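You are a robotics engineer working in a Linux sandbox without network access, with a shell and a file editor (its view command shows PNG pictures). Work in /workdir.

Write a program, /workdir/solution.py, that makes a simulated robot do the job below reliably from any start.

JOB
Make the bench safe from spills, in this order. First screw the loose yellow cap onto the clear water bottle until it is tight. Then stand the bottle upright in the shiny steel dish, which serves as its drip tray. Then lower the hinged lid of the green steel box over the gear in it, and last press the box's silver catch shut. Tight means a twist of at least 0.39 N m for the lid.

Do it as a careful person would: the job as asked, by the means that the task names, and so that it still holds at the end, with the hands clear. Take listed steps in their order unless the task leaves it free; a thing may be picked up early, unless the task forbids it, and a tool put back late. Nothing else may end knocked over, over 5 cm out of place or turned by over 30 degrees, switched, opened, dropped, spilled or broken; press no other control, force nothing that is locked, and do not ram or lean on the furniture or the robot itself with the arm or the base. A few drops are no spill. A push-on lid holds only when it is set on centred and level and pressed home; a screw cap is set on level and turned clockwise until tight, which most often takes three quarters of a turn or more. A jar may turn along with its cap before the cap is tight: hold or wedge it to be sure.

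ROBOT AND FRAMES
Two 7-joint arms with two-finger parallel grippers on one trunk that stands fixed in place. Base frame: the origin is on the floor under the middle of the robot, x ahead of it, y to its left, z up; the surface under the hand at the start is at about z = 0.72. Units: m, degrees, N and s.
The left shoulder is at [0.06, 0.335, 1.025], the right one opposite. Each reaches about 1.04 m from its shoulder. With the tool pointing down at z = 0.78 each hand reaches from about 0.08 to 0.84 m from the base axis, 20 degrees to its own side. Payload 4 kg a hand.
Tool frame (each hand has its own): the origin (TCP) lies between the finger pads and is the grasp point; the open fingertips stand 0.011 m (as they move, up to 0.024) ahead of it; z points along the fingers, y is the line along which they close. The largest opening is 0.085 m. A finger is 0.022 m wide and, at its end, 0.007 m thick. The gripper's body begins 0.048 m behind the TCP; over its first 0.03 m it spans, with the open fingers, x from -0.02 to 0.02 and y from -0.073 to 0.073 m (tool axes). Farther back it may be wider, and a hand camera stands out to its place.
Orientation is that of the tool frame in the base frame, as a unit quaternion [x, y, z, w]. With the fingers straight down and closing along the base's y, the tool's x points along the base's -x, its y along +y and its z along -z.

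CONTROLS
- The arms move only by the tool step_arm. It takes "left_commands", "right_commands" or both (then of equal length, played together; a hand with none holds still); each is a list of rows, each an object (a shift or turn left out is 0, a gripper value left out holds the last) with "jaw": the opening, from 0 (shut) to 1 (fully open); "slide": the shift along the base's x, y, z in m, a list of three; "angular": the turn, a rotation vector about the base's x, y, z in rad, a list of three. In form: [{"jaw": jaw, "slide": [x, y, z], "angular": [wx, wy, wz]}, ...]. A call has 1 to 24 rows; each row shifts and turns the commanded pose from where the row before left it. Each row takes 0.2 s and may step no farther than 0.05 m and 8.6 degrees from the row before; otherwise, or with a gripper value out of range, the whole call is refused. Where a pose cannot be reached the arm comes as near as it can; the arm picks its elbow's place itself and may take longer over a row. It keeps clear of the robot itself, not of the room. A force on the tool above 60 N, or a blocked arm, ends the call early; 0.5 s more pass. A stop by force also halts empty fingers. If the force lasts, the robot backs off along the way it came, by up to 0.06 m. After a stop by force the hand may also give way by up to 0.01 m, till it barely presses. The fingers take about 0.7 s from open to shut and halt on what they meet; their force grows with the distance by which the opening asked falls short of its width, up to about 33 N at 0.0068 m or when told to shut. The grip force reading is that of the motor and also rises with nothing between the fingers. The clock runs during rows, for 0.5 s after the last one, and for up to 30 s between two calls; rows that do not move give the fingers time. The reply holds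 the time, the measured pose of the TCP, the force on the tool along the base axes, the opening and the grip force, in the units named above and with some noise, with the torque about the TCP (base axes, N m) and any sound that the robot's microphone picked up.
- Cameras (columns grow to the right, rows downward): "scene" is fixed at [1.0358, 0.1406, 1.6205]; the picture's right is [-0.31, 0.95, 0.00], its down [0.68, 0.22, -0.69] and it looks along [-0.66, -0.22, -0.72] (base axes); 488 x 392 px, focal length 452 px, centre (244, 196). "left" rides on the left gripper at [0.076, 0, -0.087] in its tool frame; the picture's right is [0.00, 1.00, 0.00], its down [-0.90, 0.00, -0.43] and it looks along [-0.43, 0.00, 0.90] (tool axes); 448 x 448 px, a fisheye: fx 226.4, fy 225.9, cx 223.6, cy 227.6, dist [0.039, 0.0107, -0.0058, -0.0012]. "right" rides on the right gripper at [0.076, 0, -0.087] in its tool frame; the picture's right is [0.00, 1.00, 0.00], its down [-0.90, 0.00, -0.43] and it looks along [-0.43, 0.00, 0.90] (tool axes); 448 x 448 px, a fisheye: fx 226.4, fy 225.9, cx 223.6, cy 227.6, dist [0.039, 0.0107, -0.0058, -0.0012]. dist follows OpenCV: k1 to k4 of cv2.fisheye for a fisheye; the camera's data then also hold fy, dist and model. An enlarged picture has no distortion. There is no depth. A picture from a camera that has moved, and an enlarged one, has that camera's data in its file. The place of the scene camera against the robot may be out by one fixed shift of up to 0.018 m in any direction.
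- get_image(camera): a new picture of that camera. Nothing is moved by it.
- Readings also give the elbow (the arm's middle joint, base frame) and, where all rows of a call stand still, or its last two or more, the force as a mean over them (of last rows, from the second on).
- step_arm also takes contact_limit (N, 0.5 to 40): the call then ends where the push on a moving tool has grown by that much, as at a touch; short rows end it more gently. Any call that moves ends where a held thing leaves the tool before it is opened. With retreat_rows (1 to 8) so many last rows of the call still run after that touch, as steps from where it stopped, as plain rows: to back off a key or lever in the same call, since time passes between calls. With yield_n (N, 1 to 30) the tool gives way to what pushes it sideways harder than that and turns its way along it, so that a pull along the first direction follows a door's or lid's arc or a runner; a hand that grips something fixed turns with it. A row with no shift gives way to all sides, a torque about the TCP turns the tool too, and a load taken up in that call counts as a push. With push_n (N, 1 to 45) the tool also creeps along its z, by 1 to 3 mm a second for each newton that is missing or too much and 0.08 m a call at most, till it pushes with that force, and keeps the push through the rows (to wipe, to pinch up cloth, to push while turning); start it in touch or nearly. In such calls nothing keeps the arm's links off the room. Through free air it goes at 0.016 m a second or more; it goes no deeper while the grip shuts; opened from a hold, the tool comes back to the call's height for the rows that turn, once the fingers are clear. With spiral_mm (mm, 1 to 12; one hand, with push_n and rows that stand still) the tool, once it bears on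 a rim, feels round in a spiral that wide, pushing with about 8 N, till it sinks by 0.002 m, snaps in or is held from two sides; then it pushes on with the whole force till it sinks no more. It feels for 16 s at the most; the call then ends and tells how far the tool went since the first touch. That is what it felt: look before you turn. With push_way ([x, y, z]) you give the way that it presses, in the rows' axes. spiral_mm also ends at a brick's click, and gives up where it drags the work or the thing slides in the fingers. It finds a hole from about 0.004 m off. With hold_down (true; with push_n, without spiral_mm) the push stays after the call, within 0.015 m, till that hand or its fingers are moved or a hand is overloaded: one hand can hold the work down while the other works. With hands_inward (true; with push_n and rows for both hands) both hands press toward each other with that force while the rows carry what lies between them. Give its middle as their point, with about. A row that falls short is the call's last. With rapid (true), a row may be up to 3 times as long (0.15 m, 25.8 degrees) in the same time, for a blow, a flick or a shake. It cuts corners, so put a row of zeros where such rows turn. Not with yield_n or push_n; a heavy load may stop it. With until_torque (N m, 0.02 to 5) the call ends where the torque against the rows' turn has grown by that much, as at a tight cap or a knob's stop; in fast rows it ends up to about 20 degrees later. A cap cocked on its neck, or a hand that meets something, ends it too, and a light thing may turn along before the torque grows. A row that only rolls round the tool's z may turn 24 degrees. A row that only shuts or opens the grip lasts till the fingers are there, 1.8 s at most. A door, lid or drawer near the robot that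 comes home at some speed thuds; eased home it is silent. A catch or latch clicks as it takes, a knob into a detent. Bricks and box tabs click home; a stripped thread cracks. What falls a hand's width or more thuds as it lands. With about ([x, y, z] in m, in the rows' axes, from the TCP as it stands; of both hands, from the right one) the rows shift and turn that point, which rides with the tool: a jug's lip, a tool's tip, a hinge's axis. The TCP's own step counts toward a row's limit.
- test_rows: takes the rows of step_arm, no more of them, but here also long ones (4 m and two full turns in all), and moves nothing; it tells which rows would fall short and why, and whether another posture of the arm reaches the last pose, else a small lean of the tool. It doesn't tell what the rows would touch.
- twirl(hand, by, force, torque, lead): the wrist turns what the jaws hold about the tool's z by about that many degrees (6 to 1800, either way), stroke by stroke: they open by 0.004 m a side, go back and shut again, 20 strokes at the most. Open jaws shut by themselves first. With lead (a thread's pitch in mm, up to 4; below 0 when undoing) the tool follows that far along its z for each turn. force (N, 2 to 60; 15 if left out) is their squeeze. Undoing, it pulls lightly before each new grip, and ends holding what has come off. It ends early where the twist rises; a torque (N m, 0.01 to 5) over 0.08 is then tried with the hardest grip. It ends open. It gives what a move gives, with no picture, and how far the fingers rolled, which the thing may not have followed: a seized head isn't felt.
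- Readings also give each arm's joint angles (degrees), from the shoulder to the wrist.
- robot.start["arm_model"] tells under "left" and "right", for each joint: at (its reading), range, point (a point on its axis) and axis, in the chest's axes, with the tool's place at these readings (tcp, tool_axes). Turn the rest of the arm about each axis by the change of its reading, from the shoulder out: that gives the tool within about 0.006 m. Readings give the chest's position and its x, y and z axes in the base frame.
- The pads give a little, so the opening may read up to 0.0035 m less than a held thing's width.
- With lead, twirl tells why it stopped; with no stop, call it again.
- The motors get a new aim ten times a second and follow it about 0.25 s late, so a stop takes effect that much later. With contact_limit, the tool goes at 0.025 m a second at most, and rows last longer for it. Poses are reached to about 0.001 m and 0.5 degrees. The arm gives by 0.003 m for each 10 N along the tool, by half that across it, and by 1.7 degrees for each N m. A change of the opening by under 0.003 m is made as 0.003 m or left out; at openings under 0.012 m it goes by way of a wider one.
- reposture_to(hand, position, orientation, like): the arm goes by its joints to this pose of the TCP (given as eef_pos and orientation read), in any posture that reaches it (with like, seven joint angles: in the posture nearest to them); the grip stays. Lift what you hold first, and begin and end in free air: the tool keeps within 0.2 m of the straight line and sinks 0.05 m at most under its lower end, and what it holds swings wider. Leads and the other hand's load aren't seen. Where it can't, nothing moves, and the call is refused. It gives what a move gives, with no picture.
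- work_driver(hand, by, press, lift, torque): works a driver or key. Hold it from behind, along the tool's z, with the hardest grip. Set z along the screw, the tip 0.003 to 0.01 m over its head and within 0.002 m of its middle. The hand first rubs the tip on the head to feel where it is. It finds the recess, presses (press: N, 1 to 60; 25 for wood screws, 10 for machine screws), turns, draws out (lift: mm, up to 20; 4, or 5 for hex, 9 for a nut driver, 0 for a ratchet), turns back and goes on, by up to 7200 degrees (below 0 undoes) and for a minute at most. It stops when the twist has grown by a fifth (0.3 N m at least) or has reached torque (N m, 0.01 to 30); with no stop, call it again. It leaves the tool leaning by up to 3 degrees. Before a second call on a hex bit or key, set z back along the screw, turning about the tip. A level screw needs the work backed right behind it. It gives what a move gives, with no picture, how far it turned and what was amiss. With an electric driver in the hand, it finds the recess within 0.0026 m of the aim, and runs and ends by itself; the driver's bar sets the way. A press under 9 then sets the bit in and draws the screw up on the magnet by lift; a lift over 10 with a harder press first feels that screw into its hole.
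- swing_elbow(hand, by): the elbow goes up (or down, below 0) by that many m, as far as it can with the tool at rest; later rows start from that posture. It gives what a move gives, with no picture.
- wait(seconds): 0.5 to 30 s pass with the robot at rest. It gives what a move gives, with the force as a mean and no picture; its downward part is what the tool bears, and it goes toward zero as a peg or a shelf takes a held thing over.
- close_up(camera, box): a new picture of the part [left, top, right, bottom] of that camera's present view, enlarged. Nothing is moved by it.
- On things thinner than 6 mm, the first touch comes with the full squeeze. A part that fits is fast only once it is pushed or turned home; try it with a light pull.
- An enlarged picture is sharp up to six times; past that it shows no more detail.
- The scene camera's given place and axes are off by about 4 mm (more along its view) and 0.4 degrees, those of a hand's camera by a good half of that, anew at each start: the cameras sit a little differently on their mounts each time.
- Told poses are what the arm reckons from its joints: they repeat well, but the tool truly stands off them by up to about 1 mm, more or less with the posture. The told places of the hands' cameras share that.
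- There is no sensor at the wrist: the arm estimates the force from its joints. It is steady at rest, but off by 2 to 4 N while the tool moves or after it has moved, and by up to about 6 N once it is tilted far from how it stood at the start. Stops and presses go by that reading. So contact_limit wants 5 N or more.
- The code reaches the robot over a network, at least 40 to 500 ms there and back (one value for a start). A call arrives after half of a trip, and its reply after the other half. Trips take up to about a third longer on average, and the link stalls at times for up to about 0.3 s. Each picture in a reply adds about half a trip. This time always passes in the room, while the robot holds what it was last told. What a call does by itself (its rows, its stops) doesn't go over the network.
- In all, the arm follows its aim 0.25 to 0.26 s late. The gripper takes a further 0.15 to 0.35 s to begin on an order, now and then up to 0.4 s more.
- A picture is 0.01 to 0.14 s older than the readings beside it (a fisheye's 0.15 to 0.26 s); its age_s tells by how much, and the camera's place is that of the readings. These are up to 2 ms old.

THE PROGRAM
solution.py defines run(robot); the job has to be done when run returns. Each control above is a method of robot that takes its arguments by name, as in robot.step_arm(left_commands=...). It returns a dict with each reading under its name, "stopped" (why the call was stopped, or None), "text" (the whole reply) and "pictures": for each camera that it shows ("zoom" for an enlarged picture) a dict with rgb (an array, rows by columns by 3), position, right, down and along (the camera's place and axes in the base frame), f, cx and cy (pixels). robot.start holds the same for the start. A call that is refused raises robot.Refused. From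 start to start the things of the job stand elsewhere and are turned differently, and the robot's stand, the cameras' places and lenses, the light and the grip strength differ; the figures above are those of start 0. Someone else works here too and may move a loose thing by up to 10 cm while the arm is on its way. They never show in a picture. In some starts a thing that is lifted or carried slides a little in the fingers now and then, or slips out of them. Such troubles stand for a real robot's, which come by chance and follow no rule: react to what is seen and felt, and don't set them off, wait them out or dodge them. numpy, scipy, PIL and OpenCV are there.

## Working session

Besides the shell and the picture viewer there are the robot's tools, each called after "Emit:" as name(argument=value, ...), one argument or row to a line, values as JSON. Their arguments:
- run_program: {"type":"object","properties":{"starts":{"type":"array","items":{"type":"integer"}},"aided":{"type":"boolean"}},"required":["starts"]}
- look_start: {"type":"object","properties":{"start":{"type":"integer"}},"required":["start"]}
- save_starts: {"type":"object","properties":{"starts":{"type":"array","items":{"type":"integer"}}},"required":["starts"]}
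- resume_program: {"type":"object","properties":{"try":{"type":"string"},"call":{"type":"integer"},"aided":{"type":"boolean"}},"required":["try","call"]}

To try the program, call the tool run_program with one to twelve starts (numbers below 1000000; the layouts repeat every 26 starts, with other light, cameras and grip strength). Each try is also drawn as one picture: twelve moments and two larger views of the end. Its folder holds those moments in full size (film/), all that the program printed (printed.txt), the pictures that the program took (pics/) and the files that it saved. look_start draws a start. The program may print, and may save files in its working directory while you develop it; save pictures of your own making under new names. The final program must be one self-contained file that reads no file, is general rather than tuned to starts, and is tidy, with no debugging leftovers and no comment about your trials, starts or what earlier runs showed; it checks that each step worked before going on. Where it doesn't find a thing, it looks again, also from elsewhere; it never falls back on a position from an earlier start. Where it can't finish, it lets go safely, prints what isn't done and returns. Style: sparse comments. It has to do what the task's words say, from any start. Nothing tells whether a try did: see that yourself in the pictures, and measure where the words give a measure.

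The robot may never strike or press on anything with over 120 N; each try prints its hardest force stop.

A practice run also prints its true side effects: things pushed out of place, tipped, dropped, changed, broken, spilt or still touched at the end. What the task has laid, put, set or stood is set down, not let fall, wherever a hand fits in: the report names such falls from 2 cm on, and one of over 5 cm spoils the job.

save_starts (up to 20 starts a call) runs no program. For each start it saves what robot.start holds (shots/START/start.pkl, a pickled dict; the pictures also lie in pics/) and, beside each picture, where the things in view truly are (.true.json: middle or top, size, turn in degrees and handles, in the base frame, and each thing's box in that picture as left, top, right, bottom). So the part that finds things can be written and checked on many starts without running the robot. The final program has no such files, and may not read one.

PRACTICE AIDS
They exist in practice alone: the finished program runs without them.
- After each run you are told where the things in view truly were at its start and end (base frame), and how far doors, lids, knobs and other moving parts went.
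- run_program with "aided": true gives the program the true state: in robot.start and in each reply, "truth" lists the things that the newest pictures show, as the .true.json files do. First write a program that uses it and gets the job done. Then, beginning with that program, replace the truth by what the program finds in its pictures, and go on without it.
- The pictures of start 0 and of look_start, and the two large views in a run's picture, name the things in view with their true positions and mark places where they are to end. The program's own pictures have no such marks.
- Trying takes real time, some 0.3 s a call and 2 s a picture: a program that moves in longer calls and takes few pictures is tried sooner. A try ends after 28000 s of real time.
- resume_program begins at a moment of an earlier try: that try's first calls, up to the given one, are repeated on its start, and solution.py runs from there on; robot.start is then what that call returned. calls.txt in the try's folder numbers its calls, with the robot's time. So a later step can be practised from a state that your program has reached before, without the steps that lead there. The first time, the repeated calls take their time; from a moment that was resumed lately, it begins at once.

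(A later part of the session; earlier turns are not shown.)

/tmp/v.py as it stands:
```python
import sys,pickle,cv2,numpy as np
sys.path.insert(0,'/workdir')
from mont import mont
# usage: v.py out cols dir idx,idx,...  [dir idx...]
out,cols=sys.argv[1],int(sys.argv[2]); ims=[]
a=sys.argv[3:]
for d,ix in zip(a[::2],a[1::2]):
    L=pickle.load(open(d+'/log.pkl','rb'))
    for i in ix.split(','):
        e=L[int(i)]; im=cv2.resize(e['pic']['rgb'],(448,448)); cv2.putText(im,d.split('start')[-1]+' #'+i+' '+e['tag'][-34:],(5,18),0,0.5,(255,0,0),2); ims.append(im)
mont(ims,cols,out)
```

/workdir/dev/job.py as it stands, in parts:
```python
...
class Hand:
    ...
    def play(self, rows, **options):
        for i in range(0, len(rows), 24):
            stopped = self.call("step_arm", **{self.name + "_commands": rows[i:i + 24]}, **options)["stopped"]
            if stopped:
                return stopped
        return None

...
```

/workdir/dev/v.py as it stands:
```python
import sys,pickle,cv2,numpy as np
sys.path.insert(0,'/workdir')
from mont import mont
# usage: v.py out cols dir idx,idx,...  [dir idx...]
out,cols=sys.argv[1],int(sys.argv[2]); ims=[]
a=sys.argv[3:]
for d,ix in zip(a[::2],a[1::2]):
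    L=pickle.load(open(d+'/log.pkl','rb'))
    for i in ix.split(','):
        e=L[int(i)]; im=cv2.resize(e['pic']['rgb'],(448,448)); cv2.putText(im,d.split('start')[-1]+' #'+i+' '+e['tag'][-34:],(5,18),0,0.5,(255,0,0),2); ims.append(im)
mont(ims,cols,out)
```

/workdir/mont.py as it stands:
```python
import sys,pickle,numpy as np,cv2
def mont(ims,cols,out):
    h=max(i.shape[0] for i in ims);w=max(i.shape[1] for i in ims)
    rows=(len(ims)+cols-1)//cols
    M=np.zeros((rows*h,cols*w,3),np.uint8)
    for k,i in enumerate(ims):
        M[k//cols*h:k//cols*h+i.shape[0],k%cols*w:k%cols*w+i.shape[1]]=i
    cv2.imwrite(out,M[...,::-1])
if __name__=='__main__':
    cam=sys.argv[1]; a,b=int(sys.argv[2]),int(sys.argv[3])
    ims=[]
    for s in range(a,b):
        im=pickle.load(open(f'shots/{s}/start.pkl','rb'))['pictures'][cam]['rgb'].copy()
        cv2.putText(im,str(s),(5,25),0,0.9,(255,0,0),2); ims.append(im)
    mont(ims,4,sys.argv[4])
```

```bash
cd /workdir; awk '/pick_cap/{f=1} f' runs/020_start17/dev.txt | grep -v "survey\|grip_bottle\|measure_neck\|move_to_work" | sed 's/step_arm //; s/the force on the tool changed by as much as was asked.*/touch/' | head -170 | cut -c1-200
```

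```text
CALL 44 pick_cap left t 66.3 [0.4486, -0.161, 1.0009] w 0.0524 F [0.7, -0.2, 0.0] j [50, 48, -5, 41, 3, 91, 82] 
CALL 45 pick_cap left t 70.2 [0.4683, 0.0038, 0.9991] w 0.0524 F [2.0, -1.0, -0.1] j [47, 31, 15, 74, -8, 76, 13] 
CALL 46 pick_cap left t 71.8 [0.4692, 0.0052, 0.8698] w 0.0524 F [0.7, 0.5, 1.2] j [47, 39, 14, 86, -10, 57, 15] 
FIT pick_cap/measure_cap 24 yellow [ 0.4702 -0.0009  0.7271] d [ 1.  -5.7  0.6] rot [0. 0. 0.] q 1.00
CALL 49 pick_cap left t 74.1 [0.4706, -0.002, 0.7901] w 0.0524 F [0.7, -0.2, 0.4] j [47, 46, 13, 88, -13, 47, 16] 
FIT pick_cap/measure_cap 26 yellow [ 0.47   -0.0008  0.7267] d [-0.  -0.   0.2] rot [0. 0. 0.] q 1.00
CALL 52 pick_cap left t 76.0 [0.4698, -0.0, 0.7704] w 0.0524 F [1.0, 0.6, 1.1] j [46, 48, 12, 90, -14, 44, 17] 
FIT pick_cap/measure_cap 28 yellow [ 4.701e-01 -7.000e-04  7.263e-01] d [ 0.1 -0.  -0.2] rot [0. 0. 0.] q 1.00
CALL 55 pick_cap left t 81.3 [0.4698, 0.0001, 0.7406] w 0.0524 F [1.1, 1.8, 1.9] j [46, 51, 12, 90, -14, 41, 17] EXTRA ["stopped in row 19 (left hand): touch
CALL 56 pick_cap left t 82.3 [0.4707, -0.0009, 0.7445] w 0.0524 F [0.0, 1.0, -0.7] j [46, 50, 12, 90, -14, 41, 17] 
CALL 57 pick_cap left t 83.8 [0.4708, -0.001, 0.7446] w 0.0312 F [0.0, 1.1, -0.5] j [46, 50, 12, 90, -14, 41, 17] 
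CALL 58 pick_cap left t 87.3 [0.4702, -0.0008, 0.9991] w 0.0 F [1.4, 1.8, -1.0] j [48, 32, 15, 72, -8, 77, 12] EXTRA ['heard: thud', 'stopped in row 13 (left hand): the held thing left the tool; the c
PRINT Trying to screw the cap on: the left hand was stopped in row 13 (left hand): the held thing left the tool; the commanded pose is now the measured one
CALL 59 let_go left t 88.9 [0.4702, -0.0007, 0.9993] w 0.0467 F [1.4, 1.9, -1.0] j [48, 32, 15, 72, -8, 77, 12] 
CALL 60 let_go left t 90.3 [0.4701, -0.0002, 1.0801] w 0.0467 F [-0.1, -0.8, -0.3] j [47, 30, 15, 60, -7, 90, 12] 
CALL 61 let_go left t 91.9 [0.47, -0.0002, 1.0799] w 0.0851 F [0.2, -0.3, 1.0] j [47, 30, 15, 60, -7, 90, 12] 
CALL 62 release_bottle right t 93.6 [0.4496, -0.1615, 0.8355] w 0.0684 F [1.0, -0.2, 0.3] j [-25, 59, -26, 95, -32, 66, -40] 
CALL 63 release_bottle right t 95.4 [0.4496, -0.1615, 0.8355] w 0.0851 F [1.0, -0.2, 0.3] j [-25, 59, -26, 95, -32, 66, -40] 
CALL 64 let_go right t 96.3 [0.4496, -0.1615, 0.8355] w 0.0851 F [1.0, -0.2, 0.3] j [-25, 59, -26, 95, -32, 66, -40] 
CALL 65 back_off_bottle right t 98.3 [0.4881, -0.2541, 0.8762] w 0.0851 F [1.1, -0.8, 0.7] j [-30, 58, -23, 82, -28, 82, -42] 
CALL 66 let_go right t 100.3 [0.4878, -0.2545, 1.0803] w 0.0851 F [1.1, -0.2, 1.5] j [-32, 42, -26, 72, -33, 102, -58] 
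CALL 80 locate_bottle right t 137.6 [0.4207, -0.1656, 1.0131] w 0.0851 F [1.0, 1.0, -0.4] j [13, 3, -18, 114, 11, 45, 152] 
FIT locate_bottle/measure_bottle/measure_top 36 yellow [ 0.4541 -0.1596  0.9183] d [ 1.3  1.2 -1.2] rot [0. 0. 0.] q 1.00
CALL 83 locate_bottle right t 140.0 [0.4206, -0.1664, 1.0998] w 0.0851 F [1.3, -0.6, 0.7] j [12, -1, -17, 101, 7, 62, 158] 
TRUE water bottle [453.0, -161.0, 827.0, 0.0]
CALL 108 pick_cap left t 183.3 [0.4538, -0.1592, 1.001] w 0.0524 F [0.6, -0.1, -0.5] j [50, 49, -3, 40, 2, 92, 83] 
CALL 109 pick_cap left t 186.5 [0.4664, 0.0033, 0.9994] w 0.0524 F [-0.2, -0.3, 1.5] j [48, 31, 17, 74, -9, 76, 13] 
CALL 110 pick_cap left t 188.1 [0.4684, 0.0021, 0.8696] w 0.0524 F [-0.2, -0.3, 1.0] j [48, 39, 15, 85, -11, 57, 15] 
FIT pick_cap/measure_cap 52 yellow [4.697e-01 4.000e-04 7.274e-01] d [ 2.1 -2.   0.9] rot [0. 0. 0.] q 1.00
CALL 113 pick_cap left t 190.3 [0.4691, 0.0009, 0.7906] w 0.0524 F [0.4, -0.3, -0.8] j [46, 46, 13, 89, -13, 47, 17] 
FIT pick_cap/measure_cap 54 yellow [4.696e-01 4.000e-04 7.268e-01] d [ 0.1 -0.2  0.3] rot [0. 0. 0.] q 1.00
CALL 116 pick_cap left t 192.1 [0.4689, 0.0002, 0.7699] w 0.0524 F [-0.1, 0.2, -0.1] j [47, 48, 13, 90, -13, 44, 16] 
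FIT pick_cap/measure_cap 56 yellow [4.696e-01 6.000e-04 7.268e-01] d [0.1 0.1 0.3] rot [0. 0. 0.] q 1.00
CALL 119 pick_cap left t 197.3 [0.4689, 0.0004, 0.7405] w 0.0524 F [0.7, 1.4, 1.9] j [46, 51, 11, 90, -14, 40, 17] EXTRA ["stopped in row 18 (left hand): touch
CALL 120 pick_cap left t 198.3 [0.4708, 0.0008, 0.7446] w 0.0524 F [-0.1, 1.0, 0.1] j [45, 50, 11, 90, -14, 41, 18] 
CALL 121 pick_cap left t 199.9 [0.4704, 0.0008, 0.7443] w 0.0315 F [0.0, 0.9, 0.1] j [45, 50, 11, 90, -14, 41, 18] 
CALL 122 pick_cap left t 202.3 [0.4693, 0.0007, 0.9027] w 0.0 F [1.1, -0.6, -0.9] j [46, 36, 13, 83, -9, 62, 14] EXTRA ['heard: thud', 'stopped in row 9 (left hand): the held thing left the tool; the 
PRINT Trying to screw the cap on: the left hand was stopped in row 9 (left hand): the held thing left the tool; the commanded pose is now the measured one
CALL 123 let_go left t 204.1 [0.4693, 0.0007, 0.9028] w 0.0471 F [1.0, -0.6, -0.9] j [46, 36, 13, 83, -9, 62, 14] 
CALL 124 let_go left t 206.7 [0.4691, 0.0004, 1.0786] w 0.0471 F [-0.4, -0.4, -0.5] j [46, 30, 13, 60, -7, 90, 11] 
CALL 125 let_go left t 209.0 [0.4689, 0.0006, 1.0797] w 0.0851 F [0.0, 0.6, -0.1] j [46, 30, 13, 60, -7, 90, 11] 
CALL 126 release_bottle right t 210.7 [0.4532, -0.1599, 0.8349] w 0.0684 F [1.8, -0.5, -0.1] j [-26, 60, -27, 94, -31, 65, -41] 
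CALL 127 release_bottle right t 212.0 [0.4532, -0.1599, 0.8349] w 0.0851 F [1.8, -0.5, -0.1] j [-26, 60, -27, 94, -31, 65, -41] 
CALL 128 let_go right t 213.0 [0.4532, -0.1599, 0.8349] w 0.0851 F [1.8, -0.5, -0.1] j [-26, 60, -27, 94, -31, 65, -41] 
CALL 129 back_off_bottle right t 215.1 [0.4912, -0.2528, 0.875] w 0.0851 F [1.7, 1.2, 0.4] j [-31, 59, -24, 81, -27, 82, -43] 
CALL 130 let_go right t 217.1 [0.4903, -0.2524, 1.0807] w 0.0851 F [0.9, 0.4, 0.0] j [-32, 42, -27, 72, -33, 101, -59] 
TRUE lid [466.0, 3.0, 726.0, 180.0]
CALL 145 locate_bottle right t 254.6 [0.4225, -0.1634, 1.0126] w 0.0851 F [0.5, -0.4, -0.5] j [13, 3, -18, 114, 12, 46, 151] 
FIT locate_bottle/measure_bottle/measure_top 65 yellow [ 0.4565 -0.1575  0.9187] d [ 0.8  0.9 -0.8] rot [0. 0. 0.] q 1.00
CALL 148 locate_bottle right t 257.0 [0.4222, -0.1632, 1.1001] w 0.0851 F [1.6, 0.1, -0.5] j [12, -1, -17, 101, 8, 62, 157] 
TRUE water bottle [455.0, -158.0, 827.0, 1.0]
CALL 173 pick_cap left t 299.8 [0.4563, -0.1586, 1.0015] w 0.0521 F [0.3, -0.7, 1.1] j [50, 49, -2, 40, 2, 91, 84] 
CALL 174 pick_cap left t 303.2 [0.4649, 0.0032, 1.0007] w 0.0521 F [1.1, -0.2, 0.6] j [50, 31, 19, 74, -10, 77, 14] 
CALL 175 pick_cap left t 304.8 [0.4636, 0.0032, 0.8695] w 0.0521 F [0.5, 1.2, 0.8] j [49, 38, 16, 87, -12, 57, 16] 
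FIT pick_cap/measure_cap 81 yellow [0.4658 0.0024 0.7305] d [ 1.5 -0.4  4. ] rot [0. 0. 0.] q 1.00
CALL 178 pick_cap left t 307.0 [0.4649, 0.0031, 0.7905] w 0.0521 F [-0.2, 0.4, -0.4] j [48, 46, 15, 90, -15, 46, 18] 
FIT pick_cap/measure_cap 83 yellow [0.4658 0.0026 0.7293] d [ 0.9 -0.7  2.8] rot [0. 0. 0.] q 1.00
CALL 181 pick_cap left t 308.8 [0.4653, 0.0037, 0.7697] w 0.0521 F [-0.8, 0.7, 0.1] j [47, 48, 14, 91, -16, 44, 19] 
FIT pick_cap/measure_cap 85 yellow [0.4654 0.0027 0.7286] d [ 0.6 -0.9  2.1] rot [0. 0. 0.] q 0.99
CALL 184 pick_cap left t 314.0 [0.4648, 0.0032, 0.7406] w 0.0521 F [0.5, -0.3, 0.7] j [47, 50, 13, 91, -16, 40, 19] EXTRA ["stopped in row 17 (left hand): touch
CALL 185 pick_cap left t 315.0 [0.4646, 0.0033, 0.7444] w 0.0521 F [1.3, 0.9, -1.4] j [47, 50, 14, 91, -16, 40, 19] 
CALL 186 pick_cap left t 316.6 [0.4647, 0.0034, 0.7445] w 0.0312 F [0.5, 0.0, -0.7] j [47, 50, 14, 91, -16, 40, 19] 
CALL 187 pick_cap left t 320.1 [0.465, 0.0044, 1.0008] w 0.0312 F [1.3, 0.8, 0.5] j [49, 31, 18, 74, -9, 76, 14] 
CALL 188 seat_cap left t 323.2 [0.4547, -0.1578, 0.9992] w 0.0312 F [1.1, 0.6, -0.8] j [50, 48, -3, 41, 2, 91, 83] 
TRUE lid [454.0, -159.0, 982.0, 178.0]
FIT seat_cap/line_up_cap/cap_in_hand 87 yellow [ 0.4535 -0.1585  0.9826] d [-1.1 -0.7  1.4] rot [-0.  -2.6  0. ] q 0.89
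FIT seat_cap/line_up_cap 87 yellow [ 0.4552 -0.1574  0.9195] d [0.  0.1 0. ] rot [0. 0. 0.] q 0.90
CALL 191 seat_cap/line_up_cap left t 325.8 [0.4566, -0.1565, 0.9696] w 0.0312 F [0.4, 0.0, -0.3] j [48, 48, -4, 47, 0, 85, 85] 
TRUE lid [455.0, -158.0, 953.0, 177.0]
FIT seat_cap/line_up_cap/cap_in_hand 89 yellow [ 0.4547 -0.1573  0.9541] d [-1.2 -0.2  2.5] rot [-0.   0.9 -0. ] q 0.88
FIT seat_cap/line_up_cap 89 yellow [ 0.4554 -0.1572  0.9195] d [0.2 0.3 0. ] rot [0. 0. 0.] q 0.88
CALL 194 seat_cap/line_up_cap left t 327.8 [0.4575, -0.1575, 0.9691] w 0.0312 F [-0.6, -0.2, 0.2] j [50, 49, -2, 45, 3, 86, 83] 
TRUE lid [457.0, -158.0, 952.0, 178.0]
FIT seat_cap/line_up_cap/cap_in_hand 91 yellow [ 0.4562 -0.1575  0.9527] d [-1.6 -0.3  1.6] rot [ 0.  -1.8  0. ] q 0.89
FIT seat_cap/line_up_cap 91 yellow [ 0.4553 -0.1573  0.9195] d [ 0.2  0.2 -0. ] rot [0. 0. 0.] q 0.90
CALL 197 seat_cap/line_up_cap left t 329.7 [0.4568, -0.1559, 0.9699] w 0.0312 F [-0.7, 0.1, 0.2] j [48, 48, -4, 46, 1, 85, 84] 
TRUE lid [455.0, -157.0, 953.0, 178.0]
FIT seat_cap/line_up_cap/cap_in_hand 93 yellow [ 0.4553 -0.1567  0.9537] d [-1.  -0.3  1.8] rot [ 0.  -0.5 -0. ] q 0.86
FIT seat_cap/line_up_cap 93 yellow [ 0.4554 -0.1574  0.9195] d [ 0.2  0.2 -0. ] rot [0. 0. 0.] q 0.90
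CALL 200 seat_cap/line_up_cap left t 331.6 [0.4569, -0.1576, 0.9701] w 0.0312 F [0.0, 0.0, -0.2] j [48, 49, -4, 46, 1, 85, 84] 
TRUE lid [455.0, -159.0, 953.0, 178.0]
FIT seat_cap/line_up_cap/cap_in_hand 95 yellow [ 0.4552 -0.1582  0.9537] d [-1.2 -0.2  1.6] rot [0.  0.8 0. ] q 0.90
FIT seat_cap/line_up_cap 95 yellow [ 0.4555 -0.1575  0.9195] d [0.3 0.1 0. ] rot [0. 0. 0.] q 0.93
CALL 203 seat_cap/line_up_cap left t 333.6 [0.4567, -0.1575, 0.9703] w 0.0312 F [1.7, 0.1, 0.0] j [50, 48, -3, 46, 3, 85, 82] 
CALL 204 seat_cap left t 336.4 [0.4567, -0.1578, 0.9573] w 0.0312 F [-0.5, 0.1, 2.4] j [50, 48, -3, 49, 3, 82, 82] EXTRA ["stopped in row 10 (left hand): touch
CALL 205 seat_cap left t 337.6 [0.4562, -0.1566, 0.971] w 0.0312 F [-0.8, 0.3, 0.3] j [50, 48, -3, 46, 3, 86, 83] 
TRUE lid [456.0, -157.0, 954.0, 178.0]
FIT seat_cap/line_up_cap/cap_in_hand 97 yellow [ 0.4551 -0.1569  0.9552] d [-1.2 -0.4  2.2] rot [ 0.  -1.5  0. ] q 0.92
FIT seat_cap/line_up_cap 97 yellow [ 0.4552 -0.1584  0.9194] d [-0.  -0.9 -0.1] rot [0. 0. 0.] q 0.90
CALL 208 seat_cap/line_up_cap left t 339.4 [0.4566, -0.1581, 0.969] w 0.0312 F [-1.3, -0.3, 0.1] j [50, 49, -3, 46, 3, 85, 82] 
TRUE lid [456.0, -159.0, 952.0, 178.0]
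FIT seat_cap/line_up_cap/cap_in_hand 99 yellow [ 0.4553 -0.1581  0.953 ] d [-1.4 -0.1  2. ] rot [-0.  -0.7  0. ] q 0.88
FIT seat_cap/line_up_cap 99 yellow [ 0.4553 -0.1583  0.9194] d [ 0.1 -0.7 -0.1] rot [0. 0. 0.] q 0.90
CALL 211 seat_cap left t 343.2 [0.4569, -0.1585, 0.9572] w 0.0312 F [0.2, 0.5, 0.2] j [50, 49, -3, 48, 3, 83, 82] EXTRA ["stopped in row 10 (left hand): touch
CALL 212 seat_cap left t 344.4 [0.4566, -0.1582, 0.9711] w 0.0312 F [0.0, 0.8, 0.1] j [50, 48, -3, 46, 3, 85, 82] 
TRUE lid [456.0, -159.0, 954.0, 179.0]
FIT seat_cap/line_up_cap/cap_in_hand 101 yellow [ 0.4554 -0.1584  0.9545] d [-1.4 -0.2  1.4] rot [-0.  -0.9  0. ] q 0.86
FIT seat_cap/line_up_cap 101 yellow [ 0.4552 -0.1582  0.9194] d [ 0.1 -0.7 -0.1] rot [0. 0. 0.] q 0.90
CALL 215 seat_cap left t 348.3 [0.4569, -0.1591, 0.9572] w 0.0312 F [-0.8, 2.1, 0.6] j [50, 48, -4, 48, 3, 83, 82] EXTRA ["stopped in row 11 (left hand): touch
CALL 216 seat_cap left t 365.7 [0.4569, -0.1592, 0.957] w 0.0312 F [0.3, -1.2, 7.5] j [49, 48, -5, 49, 4, 82, 83] EXTRA ['the left tool went since the first touch: [-0.0002, 0.0, -0.0001]']
CALL 217 seat_cap left t 366.8 [0.457, -0.1566, 0.965] w 0.0312 F [-1.0, 1.6, -1.3] j [49, 48, -5, 47, 4, 84, 82] 
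PRINT Trying to screw the cap on: the left hand cannot reach [ 0.457 -0.159  0.971]
CALL 218 let_go left t 367.8 [0.457, -0.1563, 0.9994] w 0.0312 F [1.7, 1.5, 0.2] j [49, 48, -5, 42, 4, 90, 82] 
CALL 219 let_go left t 371.1 [0.4641, 0.003, 1.0009] w 0.0312 F [0.2, 0.1, 0.3] j [47, 31, 14, 74, -8, 77, 12] 
CALL 220 let_go left t 374.2 [0.4645, 0.0024, 0.7708] w 0.0312 F [0.7, 0.3, -0.2] j [46, 47, 11, 90, -12, 44, 16] 
CALL 221 let_go left t 378.2 [0.4645, 0.0043, 0.7443] w 0.0312 F [-0.3, 1.7, 1.5] j [45, 50, 10, 91, -12, 40, 16] EXTRA ["stopped in row 16 (left hand): touch
CALL 222 let_go left t 379.6 [0.4645, 0.0043, 0.7444] w 0.0471 F [-0.4, 1.7, 1.3] j [45, 50, 10, 91, -12, 40, 16] 
CALL 223 let_go left t 382.1 [0.4639, 0.0043, 1.0804] w 0.0471 F [1.5, -0.4, 0.0] j [46, 29, 14, 62, -7, 90, 11] 
CALL 224 let_go left t 383.7 [0.4643, 0.0042, 1.0799] w 0.0851 F [1.5, 0.5, -0.2] j [46, 29, 14, 61, -7, 90, 11] 
CALL 225 release_bottle right t 385.1 [0.4557, -0.159, 0.8355] w 0.0684 F [1.8, -0.5, 0.8] j [-26, 60, -27, 95, -32, 64, -40] 
CALL 226 release_bottle right t 386.7 [0.4557, -0.159, 0.8355] w 0.0851 F [1.8, -0.4, 0.8] j [-26, 60, -27, 95, -32, 64, -40] 
CALL 227 let_go right t 387.7 [0.4557, -0.159, 0.8355] w 0.0851 F [1.7, -0.4, 0.8] j [-26, 60, -27, 95, -32, 64, -40] 
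CALL 228 back_off_bottle right t 389.7 [0.4911, -0.2526, 0.8758] w 0.0851 F [1.5, 0.0, 0.3] j [-31, 58, -24, 82, -28, 81, -43] 
CALL 229 let_go right t 391.8 [0.4915, -0.2521, 1.08] w 0.0851 F [1.4, -0.2, 0.4] j [-32, 42, -27, 72, -34, 101, -59] 
CALL 243 locate_bottle right t 428.4 [0.4235, -0.1598, 1.0134] w 0.0851 F [0.0, -0.7, 0.3] j [14, 3, -18, 113, 12, 45, 151] 
FIT locate_bottle/measure_bottle/measure_top 109 yellow [ 0.4585 -0.1558  0.9187] d [ 1.1  0.1 -0.8] rot [0. 0. 0.] q 1.00
CALL 246 locate_bottle right t 430.7 [0.4238, -0.16, 1.1002] w 0.0851 F [2.0, -1.6, -0.3] j [13, -1, -17, 101, 8, 61, 157] 
CALL 271 pick_cap left t 473.1 [0.4567, -0.1569, 1.0003] w 0.0524 F [0.7, 1.1, 0.1] j [50, 48, -2, 41, 2, 91, 83] 
CALL 272 pick_cap left t 476.3 [0.4636, 0.0047, 1.0006] w 0.0524 F [0.6, -0.7, 0.2] j [50, 31, 19, 75, -10, 76, 15] 
CALL 273 pick_cap left t 477.8 [0.4641, 0.0027, 0.8698] w 0.0524 F [0.7, 0.7, -0.6] j [50, 39, 18, 86, -13, 57, 16] 
FIT pick_cap/measure_cap 125 yellow [0.4651 0.0028 0.7304] d [ 1.8 -0.8  3.9] rot [0. 0. 0.] q 1.00
CALL 276 pick_cap left t 479.9 [0.4633, 0.0043, 0.7897] w 0.0524 F [-0.1, 0.1, -0.1] j [48, 45, 15, 91, -15, 46, 18] 
FIT pick_cap/measure_cap 127 yellow [0.4647 0.0033 0.7286] d [ 0.5 -0.5  2.1] rot [0. 0. 0.] q 1.00
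CALL 279 pick_cap left t 481.9 [0.4648, 0.0038, 0.7703] w 0.0524 F [0.5, 0.1, -0.2] j [47, 48, 14, 91, -15, 44, 18] 
FIT pick_cap/measure_cap 129 yellow [0.4645 0.0034 0.7283] d [ 0.6 -0.6  1.8] rot [0. 0. 0.] q 1.00
CALL 282 pick_cap left t 487.4 [0.4627, 0.0043, 0.7405] w 0.0524 F [-0.5, 0.5, 2.2] j [47, 50, 14, 92, -17, 40, 20] EXTRA ["stopped in row 19 (left hand): touch
CALL 283 pick_cap left t 488.4 [0.4637, 0.0034, 0.7446] w 0.0524 F [-0.1, -0.7, 0.5] j [47, 50, 14, 92, -17, 40, 20] 
CALL 284 pick_cap left t 490.0 [0.4641, 0.0038, 0.7445] w 0.0312 F [0.5, 0.6, 1.1] j [47, 50, 14, 92, -17, 41, 20] 
CALL 285 pick_cap left t 493.3 [0.4634, 0.0036, 1.001] w 0.0312 F [1.7, 0.2, 0.3] j [49, 31, 18, 74, -10, 77, 14] 
CALL 286 seat_cap left t 496.7 [0.458, -0.1566, 0.9988] w 0.0312 F [1.0, 0.5, 0.3] j [50, 49, -2, 41, 1, 91, 84] 
TRUE water bottle [458.0, -157.0, 827.0, 0.0]
TRUE lid [457.0, -157.0, 981.0, 180.0]
FIT seat_cap/line_up_cap/cap_in_hand 131 yellow [ 0.4569 -0.1565  0.9817] d [-1.1  0.1  0.9] rot [-0. -2. -0.] q 0.88
FIT seat_cap/line_up_cap 131 yellow [ 0.4571 -0.157   0.9195] d [-0.3 -0.1 -0. ] rot [0. 0. 0.] q 0.90
CALL 289 seat_cap/line_up_cap left t 499.1 [0.4586, -0.1568, 0.9706] w 0.0312 F [0.4, 1.0, 0.8] j [49, 49, -3, 46, 0, 86, 84] 
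TRUE lid [457.0, -158.0, 953.0, 178.0]
FIT seat_cap/line_up_cap/cap_in_hand 133 yellow [ 0.4573 -0.1573  0.9542] d [-0.9 -0.2  1.6] rot [0.  1.3 0. ] q 0.90
FIT seat_cap/line_up_cap 133 yellow [ 0.4575 -0.1569  0.9194] d [ 0.1  0.  -0.1] rot [0. 0. 0.] q 0.88
CALL 292 seat_cap/line_up_cap left t 501.8 [0.4576, -0.1565, 0.971] w 0.0312 F [1.7, 0.2, -0.5] j [50, 49, -2, 46, 2, 86, 83] 
FIT seat_cap/line_up_cap/cap_in_hand 135 yellow [ 0.4571 -0.1563  0.9534] d [-0.7 -0.   0.4] rot [ 0.  -1.7  0. ] q 0.92
FIT seat_cap/line_up_cap 135 yellow [ 0.4574 -0.157   0.9194] d [ 0.  -0.1 -0.1] rot [0. 0. 0.] q 0.90
CALL 295 seat_cap/line_up_cap left t 503.8 [0.4587, -0.157, 0.9707] w 0.0312 F [0.6, 1.6, -0.6] j [49, 48, -3, 46, 1, 85, 84] 
FIT seat_cap/line_up_cap/cap_in_hand 137 yellow [ 0.4574 -0.1572  0.9534] d [-1.   0.2  0.7] rot [-0.   0.5  0. ] q 0.90
FIT seat_cap/line_up_cap 137 yellow [ 0.4572 -0.157   0.9194] d [-0.2 -0.1 -0.1] rot [0. 0. 0.] q 0.90
CALL 298 seat_cap left t 507.4 [0.4586, -0.1572, 0.9576] w 0.0312 F [0.3, 2.1, 1.3] j [49, 49, -3, 48, 1, 83, 84] EXTRA ["stopped in row 10 (left hand): touch
CALL 299 seat_cap left t 508.6 [0.4588, -0.1569, 0.9716] w 0.0312 F [0.7, -0.5, 0.5] j [48, 48, -3, 46, 1, 85, 84] 
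FIT seat_cap/line_up_cap/cap_in_hand 139 yellow [ 0.4574 -0.1568  0.9544] d [-1.1  0.6  0.8] rot [-0.   1.1  0. ] q 0.89
FIT seat_cap/line_up_cap 139 yellow [ 0.4573 -0.1568  0.9194] d [-0.   0.1 -0.1] rot [0. 0. 0.] q 0.90
CALL 302 seat_cap/line_up_cap left t 510.5 [0.4584, -0.1569, 0.9706] w 0.0312 F [0.7, -0.5, 0.8] j [51, 49, -2, 44, 3, 87, 83] 
FIT seat_cap/line_up_cap/cap_in_hand 141 yellow [ 0.4578 -0.157   0.9534] d [-0.8 -0.4  0.8] rot [ 0.  -1.2  0. ] q 0.90
FIT seat_cap/line_up_cap 141 yellow [ 0.4575 -0.1571  0.9194] d [ 0.1 -0.2 -0.1] rot [0. 0. 0.] q 0.90
CALL 305 seat_cap/line_up_cap left t 512.4 [0.458, -0.157, 0.971] w 0.0312 F [0.6, 1.2, -0.4] j [49, 48, -3, 46, 1, 85, 84] 
FIT seat_cap/line_up_cap/cap_in_hand 143 yellow [ 0.4567 -0.1575  0.954 ] d [-1.1 -0.2  1. ] rot [0.  0.9 0. ] q 0.92
FIT seat_cap/line_up_cap 143 yellow [ 0.4573 -0.1569  0.9194] d [-0.1 -0.  -0.1] rot [0. 0. 0.] q 0.90
CALL 308 seat_cap/line_up_cap left t 514.2 [0.4583, -0.1568, 0.9703] w 0.0312 F [0.6, 0.5, 0.1] j [50, 49, -2, 46, 2, 86, 83] 
FIT seat_cap/line_up_cap/cap_in_hand 145 yellow [ 0.4572 -0.1567  0.9528] d [-1.3 -0.   0.5] rot [ 0.  -1.4 -0. ] q 0.88
FIT seat_cap/line_up_cap 145 yellow [ 0.4571 -0.157   0.9194] d [-0.2 -0.1 -0.1] rot [0. 0. 0.] q 0.90
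CALL 311 seat_cap/line_up_cap left t 516.1 [0.4589, -0.1566, 0.9718] w 0.0312 F [-0.5, 0.2, -0.1] j [49, 49, -3, 45, 1, 86, 84] 
FIT seat_cap/line_up_cap/cap_in_hand 147 yellow [ 0.4576 -0.157   0.9546] d [-0.9 -0.1  0.8] rot [ 0.   0.2 -0. ] q 0.90
FIT seat_cap/line_up_cap 147 yellow [ 0.4574 -0.1572  0.9194] d [ 0.  -0.3 -0.1] rot [0. 0. 0.] q 0.93
CALL 314 seat_cap left t 519.8 [0.4592, -0.1568, 0.9577] w 0.0312 F [-0.1, 0.9, 1.6] j [48, 49, -4, 47, 1, 84, 84] EXTRA ["stopped in row 10 (left hand): touch
CALL 315 seat_cap left t 521.0 [0.4592, -0.1565, 0.9713] w 0.0312 F [-0.6, 0.1, -0.6] j [48, 49, -4, 45, 1, 86, 84] 
FIT seat_cap/line_up_cap/cap_in_hand 149 yellow [ 0.4577 -0.1568  0.9542] d [-1.1 -0.1  0.9] rot [ 0.   0.7 -0. ] q 0.88
FIT seat_cap/line_up_cap 149 yellow [ 0.4573 -0.157   0.9194] d [-0.  -0.1 -0.1] rot [0. 0. 0.] q 0.90
CALL 318 seat_cap/line_up_cap left t 523.0 [0.4579, -0.1569, 0.9712] w 0.0312 F [0.6, 0.1, -0.3] j [50, 48, -3, 46, 3, 86, 83] 
FIT seat_cap/line_up_cap/cap_in_hand 151 yellow [ 0.4572 -0.1566  0.954 ] d [-0.9  0.3  0.8] rot [ 0.  -1.7  0. ] q 0.89
FIT seat_cap/line_up_cap 151 yellow [ 0.4574 -0.157   0.9194] d [ 0.  -0.1 -0.1] rot [0. 0. 0.] q 0.90
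CALL 321 seat_cap/line_up_cap left t 524.9 [0.459, -0.1575, 0.9708] w 0.0312 F [1.0, 0.8, 0.0] j [49, 49, -4, 45, 1, 86, 84] 
FIT seat_cap/line_up_cap/cap_in_hand 153 yellow [ 0.4572 -0.1575  0.9536] d [-1.5  0.3  0.8] rot [-0.   0.4 -0. ] q 0.89
FIT seat_cap/line_up_cap 153 yellow [ 0.4571 -0.157   0.9194] d [-0.3 -0.1 -0.1] rot [0. 0. 0.] q 0.90
```

```bash
cd /workdir; python3 dev/v.py pics/a.png 4 runs/020_start17 26,28,54,56,81,85,87,89
```

```text
(no output)
```

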